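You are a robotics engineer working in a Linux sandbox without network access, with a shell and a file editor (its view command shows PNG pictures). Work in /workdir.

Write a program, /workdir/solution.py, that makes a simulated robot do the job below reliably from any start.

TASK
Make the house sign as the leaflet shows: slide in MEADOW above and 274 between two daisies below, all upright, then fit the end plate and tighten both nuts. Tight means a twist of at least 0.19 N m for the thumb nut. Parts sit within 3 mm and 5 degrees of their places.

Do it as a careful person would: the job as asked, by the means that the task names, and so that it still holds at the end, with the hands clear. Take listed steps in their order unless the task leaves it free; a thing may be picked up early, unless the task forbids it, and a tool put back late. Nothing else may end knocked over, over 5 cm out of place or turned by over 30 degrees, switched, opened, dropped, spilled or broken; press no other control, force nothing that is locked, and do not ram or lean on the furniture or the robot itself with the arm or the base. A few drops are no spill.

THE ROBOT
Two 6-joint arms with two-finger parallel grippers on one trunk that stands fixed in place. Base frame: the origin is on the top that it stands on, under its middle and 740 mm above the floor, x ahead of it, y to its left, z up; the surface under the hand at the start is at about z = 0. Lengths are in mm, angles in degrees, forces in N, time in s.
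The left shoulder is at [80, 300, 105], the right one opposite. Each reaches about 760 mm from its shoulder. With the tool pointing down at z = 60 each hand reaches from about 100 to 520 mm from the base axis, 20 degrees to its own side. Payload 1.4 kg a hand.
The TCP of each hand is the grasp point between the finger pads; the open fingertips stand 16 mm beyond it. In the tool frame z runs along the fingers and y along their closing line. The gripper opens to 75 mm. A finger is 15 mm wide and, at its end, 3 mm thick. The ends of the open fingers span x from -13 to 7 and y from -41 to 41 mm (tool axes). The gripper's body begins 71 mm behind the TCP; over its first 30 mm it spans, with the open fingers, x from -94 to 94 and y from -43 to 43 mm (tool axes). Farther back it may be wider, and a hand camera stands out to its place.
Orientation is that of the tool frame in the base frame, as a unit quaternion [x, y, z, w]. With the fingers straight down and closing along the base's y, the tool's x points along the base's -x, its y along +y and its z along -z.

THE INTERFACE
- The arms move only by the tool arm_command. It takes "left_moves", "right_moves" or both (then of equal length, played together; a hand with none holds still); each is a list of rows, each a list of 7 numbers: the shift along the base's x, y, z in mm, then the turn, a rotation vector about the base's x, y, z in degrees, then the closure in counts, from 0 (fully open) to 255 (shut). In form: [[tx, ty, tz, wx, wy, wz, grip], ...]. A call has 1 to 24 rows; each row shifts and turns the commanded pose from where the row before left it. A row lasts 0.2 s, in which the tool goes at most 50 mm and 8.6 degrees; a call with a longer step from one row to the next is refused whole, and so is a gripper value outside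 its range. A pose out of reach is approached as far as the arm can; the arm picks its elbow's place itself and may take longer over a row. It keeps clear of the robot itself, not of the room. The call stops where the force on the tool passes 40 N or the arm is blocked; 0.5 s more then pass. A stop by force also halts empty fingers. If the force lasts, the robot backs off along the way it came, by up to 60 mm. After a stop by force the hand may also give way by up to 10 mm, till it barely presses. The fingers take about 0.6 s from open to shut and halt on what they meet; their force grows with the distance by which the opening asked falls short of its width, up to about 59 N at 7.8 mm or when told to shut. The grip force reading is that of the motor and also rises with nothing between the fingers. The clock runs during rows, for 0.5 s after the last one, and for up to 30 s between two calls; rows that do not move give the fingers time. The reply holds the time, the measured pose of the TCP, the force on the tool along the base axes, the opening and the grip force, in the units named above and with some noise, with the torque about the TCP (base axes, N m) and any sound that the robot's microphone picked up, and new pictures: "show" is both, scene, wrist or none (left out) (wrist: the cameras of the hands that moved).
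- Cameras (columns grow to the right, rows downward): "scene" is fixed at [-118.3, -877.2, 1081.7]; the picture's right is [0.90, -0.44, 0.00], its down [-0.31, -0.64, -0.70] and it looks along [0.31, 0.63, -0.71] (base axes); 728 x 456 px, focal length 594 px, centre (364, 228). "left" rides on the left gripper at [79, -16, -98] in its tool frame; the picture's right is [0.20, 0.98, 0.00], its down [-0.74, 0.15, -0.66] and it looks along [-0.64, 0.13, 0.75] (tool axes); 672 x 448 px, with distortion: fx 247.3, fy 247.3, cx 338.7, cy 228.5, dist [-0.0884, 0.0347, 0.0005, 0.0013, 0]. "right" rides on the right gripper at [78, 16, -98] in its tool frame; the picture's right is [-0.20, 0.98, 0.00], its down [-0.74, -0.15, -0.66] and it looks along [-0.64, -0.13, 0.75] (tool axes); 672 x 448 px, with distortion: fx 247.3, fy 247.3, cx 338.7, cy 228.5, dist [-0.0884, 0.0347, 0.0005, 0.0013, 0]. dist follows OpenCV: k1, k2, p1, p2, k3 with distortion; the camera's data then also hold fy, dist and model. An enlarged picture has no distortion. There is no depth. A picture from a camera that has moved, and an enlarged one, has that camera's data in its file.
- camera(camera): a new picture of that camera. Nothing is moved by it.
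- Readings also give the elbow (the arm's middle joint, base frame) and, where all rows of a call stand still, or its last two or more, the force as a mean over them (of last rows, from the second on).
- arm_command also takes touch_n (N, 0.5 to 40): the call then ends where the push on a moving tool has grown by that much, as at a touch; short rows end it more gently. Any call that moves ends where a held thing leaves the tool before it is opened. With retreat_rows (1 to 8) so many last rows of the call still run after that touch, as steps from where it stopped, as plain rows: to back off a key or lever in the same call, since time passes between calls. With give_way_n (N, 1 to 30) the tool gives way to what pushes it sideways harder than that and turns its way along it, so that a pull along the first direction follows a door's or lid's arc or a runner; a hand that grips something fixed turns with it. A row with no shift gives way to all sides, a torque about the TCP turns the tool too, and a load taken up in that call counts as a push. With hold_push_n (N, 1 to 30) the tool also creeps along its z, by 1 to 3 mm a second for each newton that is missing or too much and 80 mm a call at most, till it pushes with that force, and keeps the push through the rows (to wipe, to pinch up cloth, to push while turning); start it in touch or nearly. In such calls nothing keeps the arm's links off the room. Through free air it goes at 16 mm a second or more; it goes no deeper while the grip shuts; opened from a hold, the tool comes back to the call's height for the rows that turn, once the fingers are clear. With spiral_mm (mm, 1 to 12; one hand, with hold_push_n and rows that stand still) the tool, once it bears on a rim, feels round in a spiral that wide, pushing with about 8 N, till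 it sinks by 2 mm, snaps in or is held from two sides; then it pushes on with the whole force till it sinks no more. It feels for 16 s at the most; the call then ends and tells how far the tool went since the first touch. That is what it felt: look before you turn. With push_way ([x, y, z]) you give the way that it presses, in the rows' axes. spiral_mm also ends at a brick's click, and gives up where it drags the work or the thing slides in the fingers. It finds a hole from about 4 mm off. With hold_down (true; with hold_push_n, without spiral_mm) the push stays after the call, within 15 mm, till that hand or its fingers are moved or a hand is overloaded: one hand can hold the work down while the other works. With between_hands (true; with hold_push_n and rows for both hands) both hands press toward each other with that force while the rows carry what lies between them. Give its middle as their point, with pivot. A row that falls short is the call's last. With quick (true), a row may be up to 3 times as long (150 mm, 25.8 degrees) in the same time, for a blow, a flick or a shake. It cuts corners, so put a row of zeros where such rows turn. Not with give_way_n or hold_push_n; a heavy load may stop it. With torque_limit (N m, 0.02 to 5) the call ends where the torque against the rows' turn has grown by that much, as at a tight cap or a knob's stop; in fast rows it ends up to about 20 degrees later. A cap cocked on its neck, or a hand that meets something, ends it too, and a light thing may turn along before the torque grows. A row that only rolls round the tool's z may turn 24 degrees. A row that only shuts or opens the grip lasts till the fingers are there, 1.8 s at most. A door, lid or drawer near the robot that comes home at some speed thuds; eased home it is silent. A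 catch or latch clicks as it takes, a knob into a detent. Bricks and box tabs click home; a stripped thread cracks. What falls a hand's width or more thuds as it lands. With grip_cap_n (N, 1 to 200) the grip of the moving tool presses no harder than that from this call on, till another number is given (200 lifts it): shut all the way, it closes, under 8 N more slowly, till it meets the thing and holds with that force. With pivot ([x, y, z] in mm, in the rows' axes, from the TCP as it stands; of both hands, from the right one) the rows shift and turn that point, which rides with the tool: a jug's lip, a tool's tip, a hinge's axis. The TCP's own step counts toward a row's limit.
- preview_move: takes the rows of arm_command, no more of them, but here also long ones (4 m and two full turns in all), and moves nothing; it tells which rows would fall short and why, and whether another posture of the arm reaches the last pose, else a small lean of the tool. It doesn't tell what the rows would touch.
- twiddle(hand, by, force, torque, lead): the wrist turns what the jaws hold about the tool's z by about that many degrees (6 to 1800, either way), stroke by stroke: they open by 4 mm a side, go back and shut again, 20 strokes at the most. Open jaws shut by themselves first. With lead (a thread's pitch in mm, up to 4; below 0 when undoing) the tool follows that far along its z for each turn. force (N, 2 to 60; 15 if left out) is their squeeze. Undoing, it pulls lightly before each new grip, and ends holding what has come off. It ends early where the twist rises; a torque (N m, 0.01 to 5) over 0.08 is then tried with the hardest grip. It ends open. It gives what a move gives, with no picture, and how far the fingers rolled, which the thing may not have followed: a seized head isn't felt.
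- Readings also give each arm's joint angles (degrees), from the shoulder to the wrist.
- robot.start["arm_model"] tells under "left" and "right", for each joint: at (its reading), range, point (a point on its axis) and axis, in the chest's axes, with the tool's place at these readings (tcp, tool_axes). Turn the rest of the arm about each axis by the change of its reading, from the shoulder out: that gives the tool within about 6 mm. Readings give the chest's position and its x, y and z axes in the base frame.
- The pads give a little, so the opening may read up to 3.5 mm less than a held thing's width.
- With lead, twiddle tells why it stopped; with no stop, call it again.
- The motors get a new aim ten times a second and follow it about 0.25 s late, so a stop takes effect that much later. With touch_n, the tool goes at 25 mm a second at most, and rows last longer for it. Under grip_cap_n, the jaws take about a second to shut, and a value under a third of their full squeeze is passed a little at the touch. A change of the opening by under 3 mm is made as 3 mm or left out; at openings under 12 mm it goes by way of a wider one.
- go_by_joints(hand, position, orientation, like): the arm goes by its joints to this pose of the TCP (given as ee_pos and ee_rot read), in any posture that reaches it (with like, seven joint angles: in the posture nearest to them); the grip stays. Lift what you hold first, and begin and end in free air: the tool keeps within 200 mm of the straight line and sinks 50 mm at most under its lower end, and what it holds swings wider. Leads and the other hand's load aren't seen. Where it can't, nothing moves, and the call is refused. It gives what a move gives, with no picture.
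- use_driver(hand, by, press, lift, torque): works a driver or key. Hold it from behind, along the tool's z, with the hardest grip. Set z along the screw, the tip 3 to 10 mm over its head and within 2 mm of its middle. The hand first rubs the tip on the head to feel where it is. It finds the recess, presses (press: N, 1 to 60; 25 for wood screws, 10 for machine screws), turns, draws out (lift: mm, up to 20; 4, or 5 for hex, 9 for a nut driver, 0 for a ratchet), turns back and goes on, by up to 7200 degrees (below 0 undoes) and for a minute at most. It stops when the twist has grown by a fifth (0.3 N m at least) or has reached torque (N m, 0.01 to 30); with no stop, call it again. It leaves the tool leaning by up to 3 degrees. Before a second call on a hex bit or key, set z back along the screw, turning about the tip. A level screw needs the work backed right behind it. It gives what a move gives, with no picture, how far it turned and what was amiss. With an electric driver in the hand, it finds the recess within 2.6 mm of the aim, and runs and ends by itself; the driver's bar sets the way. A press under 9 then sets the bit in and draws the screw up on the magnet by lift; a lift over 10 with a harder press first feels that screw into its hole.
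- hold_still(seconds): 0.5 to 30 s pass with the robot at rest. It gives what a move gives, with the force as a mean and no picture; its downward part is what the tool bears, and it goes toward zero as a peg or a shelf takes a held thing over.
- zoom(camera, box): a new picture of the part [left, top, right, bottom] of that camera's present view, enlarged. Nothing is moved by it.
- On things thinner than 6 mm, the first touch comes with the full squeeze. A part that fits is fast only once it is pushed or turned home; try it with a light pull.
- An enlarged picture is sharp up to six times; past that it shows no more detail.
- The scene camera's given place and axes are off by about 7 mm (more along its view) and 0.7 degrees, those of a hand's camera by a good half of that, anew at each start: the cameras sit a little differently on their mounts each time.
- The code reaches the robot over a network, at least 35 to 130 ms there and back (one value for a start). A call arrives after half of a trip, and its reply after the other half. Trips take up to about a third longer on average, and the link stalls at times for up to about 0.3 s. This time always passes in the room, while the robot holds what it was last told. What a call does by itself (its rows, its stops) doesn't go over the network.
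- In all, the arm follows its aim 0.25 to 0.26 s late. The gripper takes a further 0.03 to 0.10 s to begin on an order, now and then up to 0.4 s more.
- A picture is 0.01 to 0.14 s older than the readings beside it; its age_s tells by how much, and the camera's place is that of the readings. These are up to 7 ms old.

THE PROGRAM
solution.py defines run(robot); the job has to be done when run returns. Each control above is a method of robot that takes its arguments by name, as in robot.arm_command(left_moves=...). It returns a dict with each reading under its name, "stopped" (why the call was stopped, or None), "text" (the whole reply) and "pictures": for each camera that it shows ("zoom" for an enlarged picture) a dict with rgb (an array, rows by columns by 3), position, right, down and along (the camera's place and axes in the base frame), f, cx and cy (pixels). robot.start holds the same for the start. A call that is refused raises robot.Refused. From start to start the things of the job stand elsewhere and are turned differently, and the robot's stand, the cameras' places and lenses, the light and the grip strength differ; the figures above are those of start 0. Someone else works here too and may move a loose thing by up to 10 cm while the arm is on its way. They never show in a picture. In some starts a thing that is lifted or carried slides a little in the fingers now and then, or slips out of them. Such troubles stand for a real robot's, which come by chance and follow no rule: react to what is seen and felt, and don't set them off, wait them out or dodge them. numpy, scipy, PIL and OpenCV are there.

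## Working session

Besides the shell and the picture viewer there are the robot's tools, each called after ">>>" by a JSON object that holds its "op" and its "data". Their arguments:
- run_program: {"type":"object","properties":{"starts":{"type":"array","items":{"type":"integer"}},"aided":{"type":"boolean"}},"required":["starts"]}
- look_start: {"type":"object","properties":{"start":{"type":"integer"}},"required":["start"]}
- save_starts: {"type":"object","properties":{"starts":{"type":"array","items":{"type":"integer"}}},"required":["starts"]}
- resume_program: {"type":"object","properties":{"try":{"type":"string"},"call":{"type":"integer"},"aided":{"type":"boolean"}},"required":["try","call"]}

Start 0 reads:
time_s: 0.0
left_ee_pos: [397.5, 295.9, 108.7]
left_ee_rot: [0.0, 1.0, -0.002, -0.007]
left_wrist_force: [0.3, -0.4, 0.7]
left_moment: [0.04, 0.03, -0.01]
left_finger_gap: 75.0
left_grasp_force: 0.0
left_joint angles: [0.5, 25.3, 0.0, 77.4, 78.0, 89.7, 0.5]
left_elbow: [193.1, 299.0, 344.0]
right_ee_pos: [396.5, -296.1, 121.9]
right_ee_rot: [0.004, 1.0, 0.004, -0.015]
right_wrist_force: [0.2, 1.2, -0.6]
right_moment: [0.02, -0.03, 0.0]
right_finger_gap: 75.0
right_grasp_force: 0.0
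right_joint angles: [0.4, 26.1, 0.0, 73.4, 82.3, 89.6, 0.8]
right_elbow: [195.9, -298.9, 341.9]
chest position: [-0.0, -0.0, 105.1]
chest axes: [[1.0, 0.0, 0.0], [0.0, 1.0, 0.0], [0.0, 0.0, 1.0]]
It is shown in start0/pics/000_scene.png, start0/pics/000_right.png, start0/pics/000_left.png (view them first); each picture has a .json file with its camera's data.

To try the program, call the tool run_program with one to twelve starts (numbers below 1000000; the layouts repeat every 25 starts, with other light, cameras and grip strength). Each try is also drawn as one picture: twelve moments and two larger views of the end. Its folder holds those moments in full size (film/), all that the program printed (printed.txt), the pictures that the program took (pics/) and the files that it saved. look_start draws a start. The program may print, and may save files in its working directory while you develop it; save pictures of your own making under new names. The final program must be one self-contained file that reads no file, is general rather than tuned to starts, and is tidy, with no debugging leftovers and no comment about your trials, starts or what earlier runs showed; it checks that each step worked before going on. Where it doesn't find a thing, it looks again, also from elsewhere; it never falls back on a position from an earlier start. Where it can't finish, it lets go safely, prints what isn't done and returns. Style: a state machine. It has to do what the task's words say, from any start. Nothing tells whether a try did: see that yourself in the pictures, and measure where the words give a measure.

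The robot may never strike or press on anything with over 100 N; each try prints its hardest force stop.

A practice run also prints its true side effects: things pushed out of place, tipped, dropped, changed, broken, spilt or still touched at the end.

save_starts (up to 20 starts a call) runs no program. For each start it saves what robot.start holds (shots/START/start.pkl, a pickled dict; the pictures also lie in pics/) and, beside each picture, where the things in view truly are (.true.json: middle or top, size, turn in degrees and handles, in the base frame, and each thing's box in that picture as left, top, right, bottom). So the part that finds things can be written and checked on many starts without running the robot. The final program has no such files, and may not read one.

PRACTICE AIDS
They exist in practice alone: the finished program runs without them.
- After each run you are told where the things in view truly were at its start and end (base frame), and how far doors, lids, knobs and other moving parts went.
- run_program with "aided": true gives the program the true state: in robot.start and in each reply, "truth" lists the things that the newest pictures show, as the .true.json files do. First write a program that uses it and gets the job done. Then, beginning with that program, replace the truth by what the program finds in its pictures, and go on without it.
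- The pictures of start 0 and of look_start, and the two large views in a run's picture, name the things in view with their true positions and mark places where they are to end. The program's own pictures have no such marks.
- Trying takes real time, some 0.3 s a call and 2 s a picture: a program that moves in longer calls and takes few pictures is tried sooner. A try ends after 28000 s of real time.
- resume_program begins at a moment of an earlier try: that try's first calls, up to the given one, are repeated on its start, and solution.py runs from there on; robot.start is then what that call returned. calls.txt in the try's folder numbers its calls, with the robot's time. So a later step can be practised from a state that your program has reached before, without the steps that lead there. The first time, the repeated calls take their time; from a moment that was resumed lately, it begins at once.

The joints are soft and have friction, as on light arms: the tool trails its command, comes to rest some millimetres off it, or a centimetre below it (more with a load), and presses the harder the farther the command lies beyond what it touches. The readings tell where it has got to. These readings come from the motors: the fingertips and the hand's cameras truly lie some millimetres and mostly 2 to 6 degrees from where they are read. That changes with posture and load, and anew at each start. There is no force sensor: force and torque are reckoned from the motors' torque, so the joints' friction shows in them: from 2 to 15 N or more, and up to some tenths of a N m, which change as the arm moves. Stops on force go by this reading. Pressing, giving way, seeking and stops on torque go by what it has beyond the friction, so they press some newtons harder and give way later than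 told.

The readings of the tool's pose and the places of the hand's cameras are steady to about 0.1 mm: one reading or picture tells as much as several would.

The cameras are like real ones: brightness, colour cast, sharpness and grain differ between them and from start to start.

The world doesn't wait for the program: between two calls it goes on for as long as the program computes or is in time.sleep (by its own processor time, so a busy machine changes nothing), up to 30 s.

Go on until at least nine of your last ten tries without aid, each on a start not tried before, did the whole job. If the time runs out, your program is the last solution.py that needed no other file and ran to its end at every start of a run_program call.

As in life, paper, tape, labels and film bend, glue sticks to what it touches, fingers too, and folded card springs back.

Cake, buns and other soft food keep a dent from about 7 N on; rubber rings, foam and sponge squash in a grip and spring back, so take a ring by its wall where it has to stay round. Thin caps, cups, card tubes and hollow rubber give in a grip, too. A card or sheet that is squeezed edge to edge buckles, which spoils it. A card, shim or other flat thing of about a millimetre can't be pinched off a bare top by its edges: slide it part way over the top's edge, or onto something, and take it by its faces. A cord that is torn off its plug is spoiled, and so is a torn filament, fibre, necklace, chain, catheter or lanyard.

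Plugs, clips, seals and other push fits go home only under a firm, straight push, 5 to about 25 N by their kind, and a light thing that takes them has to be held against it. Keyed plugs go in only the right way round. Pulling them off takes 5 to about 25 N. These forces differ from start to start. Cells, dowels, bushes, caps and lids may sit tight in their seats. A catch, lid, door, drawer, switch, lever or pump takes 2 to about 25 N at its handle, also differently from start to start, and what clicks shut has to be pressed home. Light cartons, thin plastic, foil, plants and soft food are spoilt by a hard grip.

```bash
cd /workdir; ls -laR . | head -50; cat start0/pics/*.json; nproc; free -g; python3 -c "import cv2, scipy, numpy; print(cv2.__version__, scipy.__version__, numpy.__version__)"; pip list 2>/dev/null
```

```text
.:
total 16
drwxr-xr-x  4 agent agent 4096 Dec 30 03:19 .
drwxr-xr-x 22 root  root  4096 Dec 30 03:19 ..
drwxr-xr-x  2 agent agent 4096 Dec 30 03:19 pics
drwxr-xr-x  3 agent agent 4096 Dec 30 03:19 start0

./pics:
total 8
drwxr-xr-x 2 agent agent 4096 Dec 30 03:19 .
drwxr-xr-x 4 agent agent 4096 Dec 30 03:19 ..

./start0:
total 12
drwxr-xr-x 3 agent agent 4096 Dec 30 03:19 .
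drwxr-xr-x 4 agent agent 4096 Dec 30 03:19 ..
drwxr-xr-x 2 agent agent 4096 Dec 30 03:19 pics

./start0/pics:
total 1372
drwxr-xr-x 2 agent agent   4096 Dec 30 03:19 .
drwxr-xr-x 3 agent agent   4096 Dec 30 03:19 ..
-rw-r--r-- 1 agent agent    273 Jan  1  1970 000_left.json
-rw-r--r-- 1 agent agent 395829 Jan  1  1970 000_left.png
-rw-r--r-- 1 agent agent    275 Jan  1  1970 000_right.json
-rw-r--r-- 1 agent agent 453880 Jan  1  1970 000_right.png
-rw-r--r-- 1 agent agent    198 Jan  1  1970 000_scene.json
-rw-r--r-- 1 agent agent 530259 Jan  1  1970 000_scene.png
{"position": [319.9, 280.2, 207.4], "right": [-0.2046, 0.9789, -0.0029], "down": [0.7464, 0.158, 0.6465], "along": [0.6333, 0.1301, -0.7629], "f": 247.3, "cx": 338.7, "cy": 228.5, "fy": 247.3, "dist": [-0.0884, 0.0347, 0.0005, 0.0013, 0], "model": "radial", "age_s": 0.023}{"position": [321.0, -281.1, 222.7], "right": [0.2075, 0.9782, 0.0002], "down": [0.7568, -0.1607, 0.6336], "along": [0.6198, -0.1313, -0.7736], "f": 247.3, "cx": 338.7, "cy": 228.5, "fy": 247.3, "dist": [-0.0884, 0.0347, 0.0005, 0.0013, 0], "model": "radial", "age_s": 0.027}{"position": [-118.3, -877.2, 1081.7], "right": [0.8978, -0.4404, 0.0], "down": [-0.3142, -0.6404, -0.7008], "along": [0.3087, 0.6292, -0.7133], "f": 594.5, "cx": 364.0, "cy": 228.0, "age_s": 0.051}2
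               total        used        free      shared  buff/cache   available
Mem:               3           0           3           0           0           3
Swap:              0           0           0
4.12.0 1.16.1 2.3.5
```

View /workdir/start0/pics/000_scene.png

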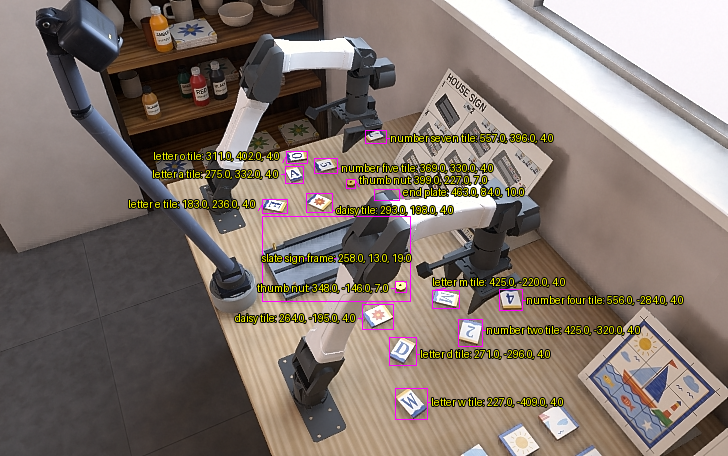

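View /workdir/start0/pics/000_right.png

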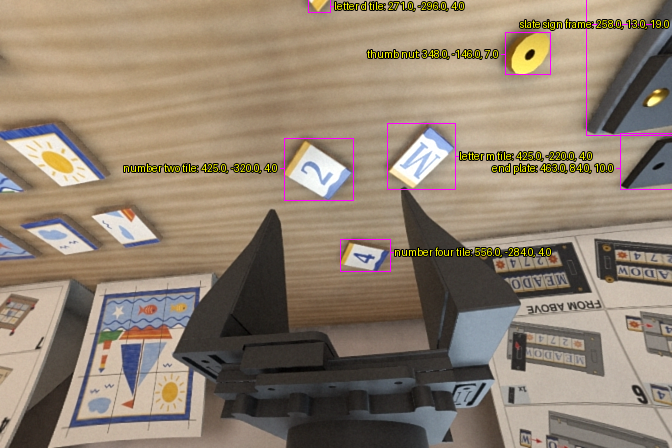

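View /workdir/start0/pics/000_left.png

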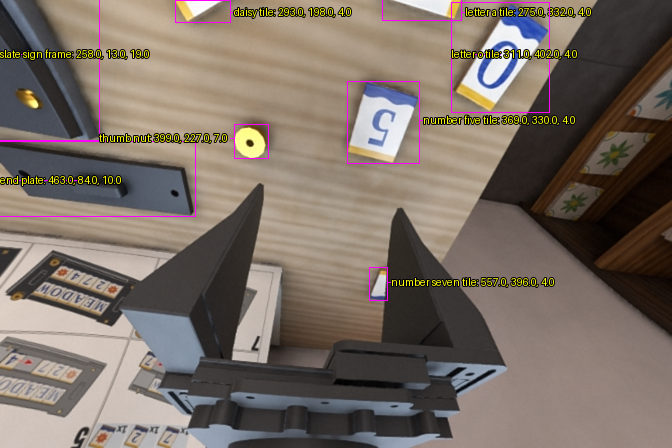

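>>> {"op": "save_starts", "data": {"starts": [0,1,2,3,4,5,6,7,8,9,10,11,12]}}

```text
shots/0: start.pkl, pics/000_scene.true.json, pics/000_right.true.json, pics/000_left.true.json
shots/1: start.pkl, pics/000_scene.true.json, pics/000_right.true.json, pics/000_left.true.json
shots/2: start.pkl, pics/000_scene.true.json, pics/000_right.true.json, pics/000_left.true.json
shots/3: start.pkl, pics/000_scene.true.json, pics/000_right.true.json, pics/000_left.true.json
shots/4: start.pkl, pics/000_scene.true.json, pics/000_right.true.json, pics/000_left.true.json
shots/5: start.pkl, pics/000_scene.true.json, pics/000_right.true.json, pics/000_left.true.json
shots/6: start.pkl, pics/000_scene.true.json, pics/000_right.true.json, pics/000_left.true.json
shots/7: start.pkl, pics/000_scene.true.json, pics/000_right.true.json, pics/000_left.true.json
shots/8: start.pkl, pics/000_scene.true.json, pics/000_right.true.json, pics/000_left.true.json
shots/9: start.pkl, pics/000_scene.true.json, pics/000_right.true.json, pics/000_left.true.json
shots/10: start.pkl, pics/000_scene.true.json, pics/000_right.true.json, pics/000_left.true.json
shots/11: start.pkl, pics/000_scene.true.json, pics/000_right.true.json, pics/000_left.true.json
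shots/12: start.pkl, pics/000_scene.true.json, pics/000_right.true.json, pics/000_left.true.json
```

```bash
cd /workdir; cat shots/0/pics/000_scene.true.json | python3 -m json.tool --compact | head -c 9000; echo; ls shots/0/pics; python3 -c "
import pickle
d=pickle.load(open('shots/0/start.pkl','rb'))
for k,v in d.items():
    if k=='pictures':
        for c,p in v.items(): print(c,{a:(b if a!='rgb' else b.shape) for a,b in p.items()})
    else: print(k,v)
"; python3 --version; python3 -c "import torch" ; python3 -c "import sklearn"; python3 -c "import mujoco"; which gcc; python3 -c "import matplotlib"
```

```text
{"time_s":0.0,"things":[{"name":"slate sign frame","centre":[258.0,13.0,19.0],"size":[320.0,160.0,38.0],"yaw":-180.0,"tilt":0,"foot_top_z":[0.0,38.0],"box":[262,216,410,301]},{"name":"letter m tile","centre":[425.0,-220.0,4.0],"size":[35.0,55.0,8.0],"yaw":-133.0,"tilt":0,"foot_top_z":[0.0,8.0],"box":[432,290,459,308]},{"name":"letter e tile","centre":[183.0,236.0,4.0],"size":[35.0,55.0,8.0],"yaw":-132.0,"tilt":0,"foot_top_z":[0.0,8.0],"box":[262,199,287,213]},{"name":"letter a tile","centre":[275.0,332.0,4.0],"size":[35.0,55.0,8.0],"yaw":-2.0,"tilt":0,"foot_top_z":[0.0,8.0],"box":[285,166,303,183]},{"name":"letter d tile","centre":[271.0,-296.0,4.0],"size":[35.0,55.0,8.0],"yaw":-57.0,"tilt":0,"foot_top_z":[0.0,8.0],"box":[389,337,416,365]},{"name":"letter o tile","centre":[311.0,402.0,4.0],"size":[35.0,55.0,8.0],"yaw":-103.0,"tilt":0,"foot_top_z":[0.0,8.0],"box":[286,151,307,163]},{"name":"letter w tile","centre":[227.0,-409.0,4.0],"size":[35.0,55.0,8.0],"yaw":10.0,"tilt":0,"foot_top_z":[0.0,8.0],"box":[395,388,427,419]},{"name":"daisy tile","centre":[293.0,198.0,4.0],"size":[42.0,55.0,8.0],"yaw":-149.0,"tilt":0,"foot_top_z":[0.0,8.0],"box":[306,193,332,212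]},{"name":"number two tile","centre":[425.0,-320.0,4.0],"size":[42.0,55.0,8.0],"yaw":136.0,"tilt":0,"foot_top_z":[0.0,8.0],"box":[458,319,482,346]},{"name":"number seven tile","centre":[557.0,396.0,4.0],"size":[42.0,55.0,8.0],"yaw":90.0,"tilt":0,"foot_top_z":[0.0,8.0],"box":[365,130,386,143]},{"name":"number four tile","centre":[556.0,-284.0,4.0],"size":[42.0,55.0,8.0],"yaw":155.0,"tilt":0,"foot_top_z":[0.0,8.0],"box":[499,289,522,310]},{"name":"daisy tile","centre":[264.0,-195.0,4.0],"size":[42.0,55.0,8.0],"yaw":-87.0,"tilt":0,"foot_top_z":[0.0,8.0],"box":[362,304,393,329]},{"name":"end plate","centre":[463.0,84.0,10.0],"size":[50.0,156.0,20.0],"yaw":1.0,"tilt":0,"foot_top_z":[0.0,20.0],"box":[374,189,399,200]},{"name":"thumb nut","centre":[399.0,227.0,7.0],"size":[25.0,25.0,13.0],"yaw":91.0,"tilt":0,"foot_top_z":[0.0,13.0],"box":[346,179,355,188]},{"name":"thumb nut","centre":[348.0,-146.0,7.0],"size":[25.0,25.0,13.0],"yaw":-90.0,"tilt":0,"foot_top_z":[0.0,13.0],"box":[395,281,406,292]},{"name":"number five tile","centre":[369.0,330.0,4.0],"size":[42.0,55.0,8.0],"yaw":-94.0,"tilt":0,"foot_top_z":[0.0,8.0],"box":[314,158,337,173]}]}

000_left.json
000_left.png
000_left.true.json
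000_right.json
000_right.png
000_right.true.json
000_scene.json
000_scene.png
000_scene.true.json
stopped None
text time_s: 0.0
left_ee_pos: [397.5, 295.9, 108.7]
left_ee_rot: [0.0, 1.0, -0.002, -0.007]
left_wrist_force: [0.3, -0.4, 0.7]
left_moment: [0.04, 0.03, -0.01]
left_finger_gap: 75.0
left_grasp_force: 0.0
left_joint angles: [0.5, 25.3, 0.0, 77.4, 78.0, 89.7, 0.5]
left_elbow: [193.1, 299.0, 344.0]
right_ee_pos: [396.5, -296.1, 121.9]
right_ee_rot: [0.004, 1.0, 0.004, -0.015]
right_wrist_force: [0.2, 1.2, -0.6]
right_moment: [0.02, -0.03, 0.0]
right_finger_gap: 75.0
right_grasp_force: 0.0
right_joint angles: [0.4, 26.1, 0.0, 73.4, 82.3, 89.6, 0.8]
right_elbow: [195.9, -298.9, 341.9]
chest position: [-0.0, -0.0, 105.1]
chest axes: [[1.0, 0.0, 0.0], [0.0, 1.0, 0.0], [0.0, 0.0, 1.0]]
time_s 0.0
left_ee_pos [397.5, 295.9, 108.7]
left_ee_rot [0.0, 1.0, -0.002, -0.007]
left_wrist_force [0.3, -0.4, 0.7]
left_moment [0.04, 0.03, -0.01]
left_finger_gap 75.0
left_grasp_force 0.0
left_joint angles [0.5, 25.3, 0.0, 77.4, 78.0, 89.7, 0.5]
left_elbow [193.1, 299.0, 344.0]
right_ee_pos [396.5, -296.1, 121.9]
right_ee_rot [0.004, 1.0, 0.004, -0.015]
right_wrist_force [0.2, 1.2, -0.6]
right_moment [0.02, -0.03, 0.0]
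right_finger_gap 75.0
right_grasp_force 0.0
right_joint angles [0.4, 26.1, 0.0, 73.4, 82.3, 89.6, 0.8]
right_elbow [195.9, -298.9, 341.9]
chest position [-0.0, -0.0, 105.1]
chest axes [[1.0, 0.0, 0.0], [0.0, 1.0, 0.0], [0.0, 0.0, 1.0]]
scene {'position': array([-118.3, -877.2, 1081.7]), 'right': array([ 0.8978, -0.4404,  0.    ]), 'down': array([-0.3142, -0.6404, -0.7008]), 'along': array([ 0.3087,  0.6292, -0.7133]), 'f': 594.5, 'cx': 364.0, 'cy': 228.0, 'age_s': 0.051, 'rgb': (456, 728, 3)}
right {'position': array([ 321. , -281.1,  222.7]), 'right': array([2.075e-01, 9.782e-01, 2.000e-04]), 'down': array([ 0.7568, -0.1607,  0.6336]), 'along': array([ 0.6198, -0.1313, -0.7736]), 'f': 247.3, 'cx': 338.7, 'cy': 228.5, 'fy': 247.3, 'dist': array([-0.0884,  0.0347,  0.0005,  0.0013,  0.    ]), 'model': 'radial', 'age_s': 0.027, 'rgb': (448, 672, 3)}
left {'position': array([319.9, 280.2, 207.4]), 'right': array([-0.2046,  0.9789, -0.0029]), 'down': array([0.7464, 0.158 , 0.6465]), 'along': array([ 0.6333,  0.1301, -0.7629]), 'f': 247.3, 'cx': 338.7, 'cy': 228.5, 'fy': 247.3, 'dist': array([-0.0884,  0.0347,  0.0005,  0.0013,  0.    ]), 'model': 'radial', 'age_s': 0.023, 'rgb': (448, 672, 3)}
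arm_model {'left': {'at': [0.52, 25.29, 0.0, 77.44, 78.05, 89.69, 0.49], 'range': [[-148.0, 173.0], [-88.0, 118.0], [0.0, 0.0], [2.0, 175.0], [-88.0, 88.0], [2.0, 178.0], [-118.0, 118.0]], 'point': [[60.0, 300.0, -40.9], [80.0, 299.8, 0.0], [80.0, 299.8, 0.0], [192.8, 298.8, 238.7], [445.0, 296.5, 243.3], [483.4, 296.2, 168.7], [443.5, 296.4, 134.0]], 'axis': [[0.0, 0.0, -1.0], [0.009, 1.0, 0.0], [0.0, 0.0, 0.0], [0.009, 1.0, 0.0], [0.009, 1.0, 0.0], [0.9999, -0.009, -0.0136], [0.0137, 0.0052, 0.9999]], 'slides': [False, False, False, False, False, False, False], 'tcp': [397.7, 295.7, 3.6], 'tool_axes': [[-0.9999, 0.0004, 0.0137], [0.0004, 1.0, -0.0052], [-0.0137, -0.0052, -0.9999]]}, 'right': {'at': [0.37, 26.11, 0.0, 73.38, 82.25, 89.6, 0.77], 'range': [[-148.0, 173.0], [-88.0, 118.0], [0.0, 0.0], [2.0, 175.0], [-88.0, 88.0], [2.0, 178.0], [-118.0, 118.0]], 'point': [[60.0, -300.0, -40.9], [80.0, -299.8, 0.0], [80.0, -299.8, 0.0], [196.2, -299.1, 237.1], [447.7, -297.5, 255.9], [485.0, -297.2, 180.7], [444.4, -297.3, 146.6]], 'axis': [[0.0, 0.0, 1.0], [-0.0065, 1.0, 0.0], [0.0, 0.0, 0.0], [-0.0065, 1.0, 0.0], [-0.0065, 1.0, 0.0], [-0.9995, -0.0065, 0.0304], [-0.0304, 0.0067, -0.9995]], 'slides': [False, False, False, False, False, False, False], 'tcp': [396.4, -296.1, 17.0], 'tool_axes': [[-0.9995, 0.0069, 0.0305], [0.0071, 1.0, 0.0065], [-0.0304, 0.0067, -0.9995]]}}
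Python 3.13.15Traceback (most recent call last):
  File "<string>", line 1, in <module>
    import torch
ModuleNotFoundError: No module named 'torch'
Traceback (most recent call last):
  File "<string>", line 1, in <module>
    import sklearn
ModuleNotFoundError: No module named 'sklearn'
which: no gcc in (/usr/local/sbin:/usr/local/bin:/usr/sbin:/usr/bin:/sbin:/bin)
Traceback (most recent call last):
  File "<string>", line 1, in <module>
    import matplotlib
ModuleNotFoundError: No module named 'matplotlib'
```

>>> {"op": "save_starts", "data": {"starts": [13,14,15,16,17,18,19,20,21,22,23,24]}}

```text
shots/13: start.pkl, pics/000_scene.true.json, pics/000_right.true.json, pics/000_left.true.json
shots/14: start.pkl, pics/000_scene.true.json, pics/000_right.true.json, pics/000_left.true.json
shots/15: start.pkl, pics/000_scene.true.json, pics/000_right.true.json, pics/000_left.true.json
shots/16: start.pkl, pics/000_scene.true.json, pics/000_right.true.json, pics/000_left.true.json
shots/17: start.pkl, pics/000_scene.true.json, pics/000_right.true.json, pics/000_left.true.json
shots/18: start.pkl, pics/000_scene.true.json, pics/000_right.true.json, pics/000_left.true.json
shots/19: start.pkl, pics/000_scene.true.json, pics/000_right.true.json, pics/000_left.true.json
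shots/20: start.pkl, pics/000_scene.true.json, pics/000_right.true.json, pics/000_left.true.json
shots/21: start.pkl, pics/000_scene.true.json, pics/000_right.true.json, pics/000_left.true.json
shots/22: start.pkl, pics/000_scene.true.json, pics/000_right.true.json, pics/000_left.true.json
shots/23: start.pkl, pics/000_scene.true.json, pics/000_right.true.json, pics/000_left.true.json
shots/24: start.pkl, pics/000_scene.true.json, pics/000_right.true.json, pics/000_left.true.json
```

```bash
cd /workdir; python3 -c "
import json,glob
for s in range(13):
    t=json.load(open(f'shots/{s}/pics/000_scene.true.json'))
    print(s, '; '.join(f\"{x['name'].replace(' tile','').replace('letter ','').replace('number ','')} {x['centre'][0]:.0f},{x['centre'][1]:.0f},{x['yaw']:.0f}\" for x in t['things']), {x['name']:x['size'] for x in t['things'] if x['name'] in ('slate sign frame','end plate','thumb nut')})
"
```

```text
0 slate sign frame 258,13,-180; m 425,-220,-133; e 183,236,-132; a 275,332,-2; d 271,-296,-57; o 311,402,-103; w 227,-409,10; daisy 293,198,-149; two 425,-320,136; seven 557,396,90; four 556,-284,155; daisy 264,-195,-87; end plate 463,84,1; thumb nut 399,227,91; thumb nut 348,-146,-90; five 369,330,-94 {'slate sign frame': [320.0, 160.0, 38.0], 'end plate': [50.0, 156.0, 20.0], 'thumb nut': [25.0, 25.0, 13.0]}
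1 slate sign frame 285,283,-88; m 242,-103,83; e 156,544,36; a 431,530,101; d 363,3,-175; o 73,641,49; w 134,228,17; daisy 518,566,26; two 249,45,-59; seven 328,551,10; four 40,131,0; daisy 405,-126,-5; end plate 430,292,-180; thumb nut 329,489,-76; thumb nut 451,157,-124; cloud picture 412,-267,-177 {'slate sign frame': [320.0, 160.0, 38.0], 'end plate': [50.0, 156.0, 20.0], 'thumb nut': [25.0, 25.0, 13.0]}
2 slate sign frame 329,104,-89; m 150,28,35; e 187,323,-75; a 453,377,-3; d 581,-130,-125; o 134,400,176; w 192,114,-27; daisy 482,476,-97; two 364,-182,-112; seven 93,154,-153; four 400,-284,2; daisy 182,-230,1; end plate 461,135,0; thumb nut 429,299,-84; thumb nut 497,-47,-89; five 369,430,-94 {'slate sign frame': [320.0, 160.0, 38.0], 'end plate': [50.0, 156.0, 20.0], 'thumb nut': [25.0, 25.0, 13.0]}
3 slate sign frame 332,151,86; m 97,41,-150; e 396,458,-18; a 494,379,-94; d 471,-13,-131; o 96,514,-57; w 183,-121,-6; daisy 486,509,49; two 381,-231,-172; seven 208,435,47; four 568,-60,-175; daisy 453,-130,-132; end plate 492,207,-1; thumb nut 467,314,-88; thumb nut 517,61,-92; sun picture 368,-367,2 {'slate sign frame': [320.0, 160.0, 38.0], 'end plate': [50.0, 156.0, 20.0], 'thumb nut': [25.0, 25.0, 13.0]}
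4 slate sign frame 254,320,-109; m 468,90,-159; e 133,567,162; a 436,707,75; d 496,13,-100; o 211,596,-30; w 287,59,43; daisy 549,674,78; two 370,-15,151; seven 457,599,97; four 177,59,-115; daisy 522,-87,-134; end plate 470,293,-13; thumb nut 445,480,46; thumb nut 494,158,158; sun picture 368,-267,2 {'slate sign frame': [320.0, 160.0, 38.0], 'end plate': [50.0, 156.0, 20.0], 'thumb nut': [25.0, 25.0, 13.0]}
5 slate sign frame 343,158,-90; m 121,140,-7; e 180,276,-156; a 340,388,118; d 270,-158,-63; o 463,505,-114; w 136,50,137; daisy 502,607,-83; two 404,-72,96; seven 185,393,131; four 420,-178,153; daisy 176,-127,-135; end plate 490,202,0; thumb nut 462,404,130; thumb nut 465,0,76; sun picture 368,-367,2 {'slate sign frame': [320.0, 160.0, 38.0], 'end plate': [50.0, 156.0, 20.0], 'thumb nut': [25.0, 25.0, 13.0]}
6 slate sign frame 232,33,-176; m 323,-414,32; e 183,177,-40; a 540,369,-80; d 477,-420,-33; o 215,280,-126; w 154,-138,-86; daisy 540,286,126; two 354,-157,-91; seven 434,251,65; four 450,-225,-47; daisy 277,-237,69; end plate 460,-1,-13; thumb nut 440,145,-57; thumb nut 457,-131,150; five 369,330,-94 {'slate sign frame': [320.0, 160.0, 38.0], 'end plate': [50.0, 156.0, 20.0], 'thumb nut': [25.0, 25.0, 13.0]}
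7 slate sign frame 241,78,158; m 322,-251,99; e 182,312,68; a 441,405,79; d 253,-158,-119; o 591,316,-18; w 325,-412,-4; daisy 400,261,8; two 346,-161,-159; seven 487,205,-75; four 616,-259,44; daisy 440,-302,-63; end plate 471,-8,-5; thumb nut 472,109,-36; thumb nut 472,-173,-116; five 369,330,-94 {'slate sign frame': [320.0, 160.0, 38.0], 'end plate': [50.0, 156.0, 20.0], 'thumb nut': [25.0, 25.0, 13.0]}
8 slate sign frame 324,210,-90; m 237,-81,-130; e 227,562,173; a 463,511,26; d 327,-224,107; o 177,263,-23; w 382,-83,-107; daisy 214,472,31; two 329,-4,85; seven 308,613,17; four 453,-158,-79; end plate 493,206,-172; thumb nut 444,381,-122; thumb nut 438,67,-99; sun picture 368,-367,2; cloud picture 462,-367,-177 {'slate sign frame': [320.0, 160.0, 38.0], 'end plate': [50.0, 156.0, 20.0], 'thumb nut': [25.0, 25.0, 13.0]}
9 slate sign frame 332,210,-92; m 392,-94,135; e 166,263,173; a 318,439,103; d 80,73,-170; o 226,456,-20; w 180,137,132; daisy 649,521,27; two 117,-25,-132; seven 468,464,-119; four 490,-67,70; daisy 249,-197,-9; end plate 482,227,-3; thumb nut 393,423,-126; thumb nut 403,-4,-131; sun picture 368,-367,2 {'slate sign frame': [320.0, 160.0, 38.0], 'end plate': [50.0, 156.0, 20.0], 'thumb nut': [25.0, 25.0, 13.0]}
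10 slate sign frame 219,528,-176; m 425,267,151; e 451,716,-88; a 146,673,-179; d 306,364,-58; o 97,750,66; daisy 299,698,170; two 389,117,38; seven 545,721,85; four 199,113,31; daisy 143,202,-21; end plate 460,444,0; thumb nut 425,606,-49; thumb nut 455,169,-180; starfish picture 368,-261,-93; lighthouse picture 368,-355,-4 {'slate sign frame': [320.0, 160.0, 38.0], 'end plate': [50.0, 156.0, 20.0], 'thumb nut': [25.0, 25.0, 13.0]}
11 slate sign frame 337,339,-86; m 229,131,-76; e 143,359,11; a 459,660,-39; d 155,278,176; o 247,648,-155; w 400,68,36; daisy 562,613,-112; two 205,-62,-68; seven 459,562,-81; four 627,-56,132; daisy 344,-33,152; end plate 477,347,-5; thumb nut 503,482,58; thumb nut 460,142,-113; sun picture 368,-267,2 {'slate sign frame': [320.0, 160.0, 38.0], 'end plate': [50.0, 156.0, 20.0], 'thumb nut': [25.0, 25.0, 13.0]}
12 slate sign frame 401,136,84; m 213,79,95; e 632,69,-33; a 633,-87,91; d 352,-97,130; o 742,140,-119; w 128,-47,152; daisy 757,14,-79; two 79,110,56; seven 722,-302,116; four 138,-210,65; daisy 218,-20,147; end plate 390,-192,-89; thumb nut 543,-172,-128; thumb nut 263,-190,142; leaflet 433,-348,179 {'slate sign frame': [320.0, 160.0, 38.0], 'end plate': [50.0, 156.0, 20.0], 'thumb nut': [25.0, 25.0, 13.0]}
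```

```bash
cd /workdir; mkdir -p tmp; python3 -c "
import cv2,pickle,numpy as np
ims=[]
for s in range(25):
    d=pickle.load(open(f'shots/{s}/start.pkl','rb'))
    im=d['pictures']['scene']['rgb'][:,:,::-1].copy()
    cv2.putText(im,str(s),(10,30),0,1,(0,255,255),2)
    ims.append(im)
    print(s,d['left_ee_pos'],d['right_ee_pos'],d['chest position'],d['pictures']['scene']['position'],d['pictures']['scene']['f'],d['pictures']['scene']['rgb'].shape,d['pictures']['left']['f'],d['pictures']['right']['f'], d['arm_model']['left']['point'][1])
for k in range(0,25,6):
    g=ims[k:k+6]
    while len(g)<6:g.append(np.zeros_like(ims[0]))
    cv2.imwrite(f'tmp/m{k//6}.png',np.vstack([np.hstack(g[i:i+2]) for i in (0,2,4)]))
"
```

```text
0 [397.5, 295.9, 108.7] [396.5, -296.1, 121.9] [-0.0, -0.0, 105.1] [-118.3 -877.2 1081.7] 594.5 (456, 728, 3) 247.3 247.3 [80.0, 299.8, 0.0]
1 [188.8, 628.5, 114.7] [397.4, -295.7, 120.8] [-0.1, -0.1, 104.9] [-486.5 -639.2  959.6] 626.4 (456, 728, 3) 247.3 247.3 [69.4, 317.7, 0.0]
2 [396.2, 296.1, 115.4] [397.8, -296.0, 120.7] [-0.0, 0.2, 104.9] [ -18.9 -633.9  719.4] 572.4 (456, 728, 3) 247.3 247.3 [80.0, 299.8, 0.0]
3 [188.5, 628.2, 104.6] [397.5, -296.2, 121.0] [0.0, -0.1, 104.9] [-188.5 -284.6  851.4] 489.2 (456, 728, 3) 247.3 247.3 [69.4, 317.7, 0.0]
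4 [188.5, 628.4, 110.3] [395.9, -296.1, 124.2] [-0.0, 0.1, 105.0] [-159.6 -510.6 1227.5] 626.4 (456, 728, 3) 247.3 247.3 [69.4, 317.7, 0.0]
5 [398.3, 295.9, 105.7] [397.6, -296.3, 120.9] [0.1, -0.1, 105.0] [-345.1  855.1  653.1] 626.4 (456, 728, 3) 247.3 247.3 [80.0, 299.8, 0.0]
6 [396.4, 296.2, 114.7] [397.9, -295.6, 120.3] [0.0, 0.0, 104.8] [-477.   827.5 1495.4] 626.4 (456, 728, 3) 247.3 247.3 [80.0, 299.8, 0.0]
7 [396.7, 295.9, 109.6] [397.7, -295.6, 121.7] [0.0, 0.1, 104.9] [-433.5 -725.4 1491.6] 626.4 (456, 728, 3) 247.3 247.3 [80.0, 299.8, 0.0]
8 [393.9, 296.0, 115.7] [397.4, -296.1, 120.8] [-0.1, -0.0, 105.1] [-348.   896.7 1046.1] 626.4 (456, 728, 3) 247.3 247.3 [80.0, 299.8, 0.0]
9 [397.0, 295.9, 115.4] [397.5, -296.1, 120.5] [0.1, -0.1, 105.1] [-146.1  216.1 1449.9] 626.4 (456, 728, 3) 247.3 247.3 [80.0, 299.8, 0.0]
10 [397.0, 295.5, 116.6] [395.9, -296.5, 122.4] [-0.2, -0.0, 105.0] [   1.4 1120.9  705.1] 463.1 (456, 728, 3) 247.3 247.3 [80.0, 299.8, 0.0]
11 [188.1, 628.8, 114.8] [396.0, -296.6, 122.2] [0.0, -0.1, 105.1] [  34.9 -406.3  872.5] 496.6 (456, 728, 3) 247.3 247.3 [69.4, 317.7, 0.0]
12 [398.3, 296.2, 113.7] [389.7, -220.3, 127.9] [-0.0, 0.1, 104.9] [849.5 323.9 937. ] 486.8 (456, 728, 3) 247.3 247.3 [80.0, 299.8, 0.0]
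13 [395.6, 296.1, 115.1] [396.6, -296.1, 121.0] [0.0, -0.1, 105.0] [-186.5  154.  1389.1] 626.4 (456, 728, 3) 247.3 247.3 [80.0, 299.8, 0.0]
14 [394.9, 296.0, 121.4] [398.0, -296.2, 126.4] [-0.1, 0.0, 105.0] [-525.  -802.7  846.7] 626.4 (456, 728, 3) 247.3 247.3 [80.0, 299.8, 0.0]
15 [392.9, 295.4, 115.9] [397.5, -295.9, 120.8] [0.1, 0.2, 105.0] [  37.7  311.  1085.6] 523.5 (456, 728, 3) 247.3 247.3 [80.0, 299.8, 0.0]
16 [393.4, 296.5, 115.5] [396.9, -296.5, 120.8] [0.1, -0.1, 105.0] [-212.  -526.6  726.7] 615.9 (456, 728, 3) 247.3 247.3 [80.0, 299.8, 0.0]
17 [397.8, 295.5, 110.1] [397.2, -295.8, 121.0] [-0.1, -0.1, 104.9] [-384.8 1037.  1242.8] 626.4 (456, 728, 3) 247.3 247.3 [80.0, 299.8, 0.0]
18 [396.1, 295.7, 115.0] [397.0, -296.2, 120.6] [-0.0, 0.1, 104.9] [-398.6 -878.5 1296.2] 626.4 (456, 728, 3) 247.3 247.3 [80.0, 299.8, 0.0]
19 [398.7, 296.1, 114.4] [396.7, -295.8, 120.7] [0.0, -0.0, 105.0] [  48.5  374.  1179. ] 379.4 (456, 728, 3) 247.3 247.3 [80.0, 299.8, 0.0]
20 [395.9, 295.8, 115.5] [397.0, -296.6, 121.1] [0.1, 0.2, 104.9] [-176.1  911.1  658.9] 563.8 (456, 728, 3) 247.3 247.3 [80.0, 299.8, 0.0]
21 [396.0, 295.6, 115.1] [397.4, -296.1, 120.6] [0.1, -0.0, 104.9] [-310.6 -437.5  796.6] 626.4 (456, 728, 3) 247.3 247.3 [80.0, 299.8, 0.0]
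22 [393.6, 296.1, 116.4] [397.6, -296.0, 121.0] [-0.3, 0.0, 104.9] [ 100.8  215.6 1103.5] 580.3 (456, 728, 3) 247.3 247.3 [80.0, 299.8, 0.0]
23 [398.5, 295.7, 117.6] [395.8, -296.5, 122.6] [0.2, 0.1, 105.1] [-459.9  509.6  748.4] 626.4 (456, 728, 3) 247.3 247.3 [80.0, 299.8, 0.0]
24 [394.9, 296.0, 109.4] [397.8, -295.7, 120.2] [0.3, 0.1, 104.9] [  36.5   69.3 1132.5] 487.7 (456, 728, 3) 247.3 247.3 [80.0, 299.8, 0.0]
```

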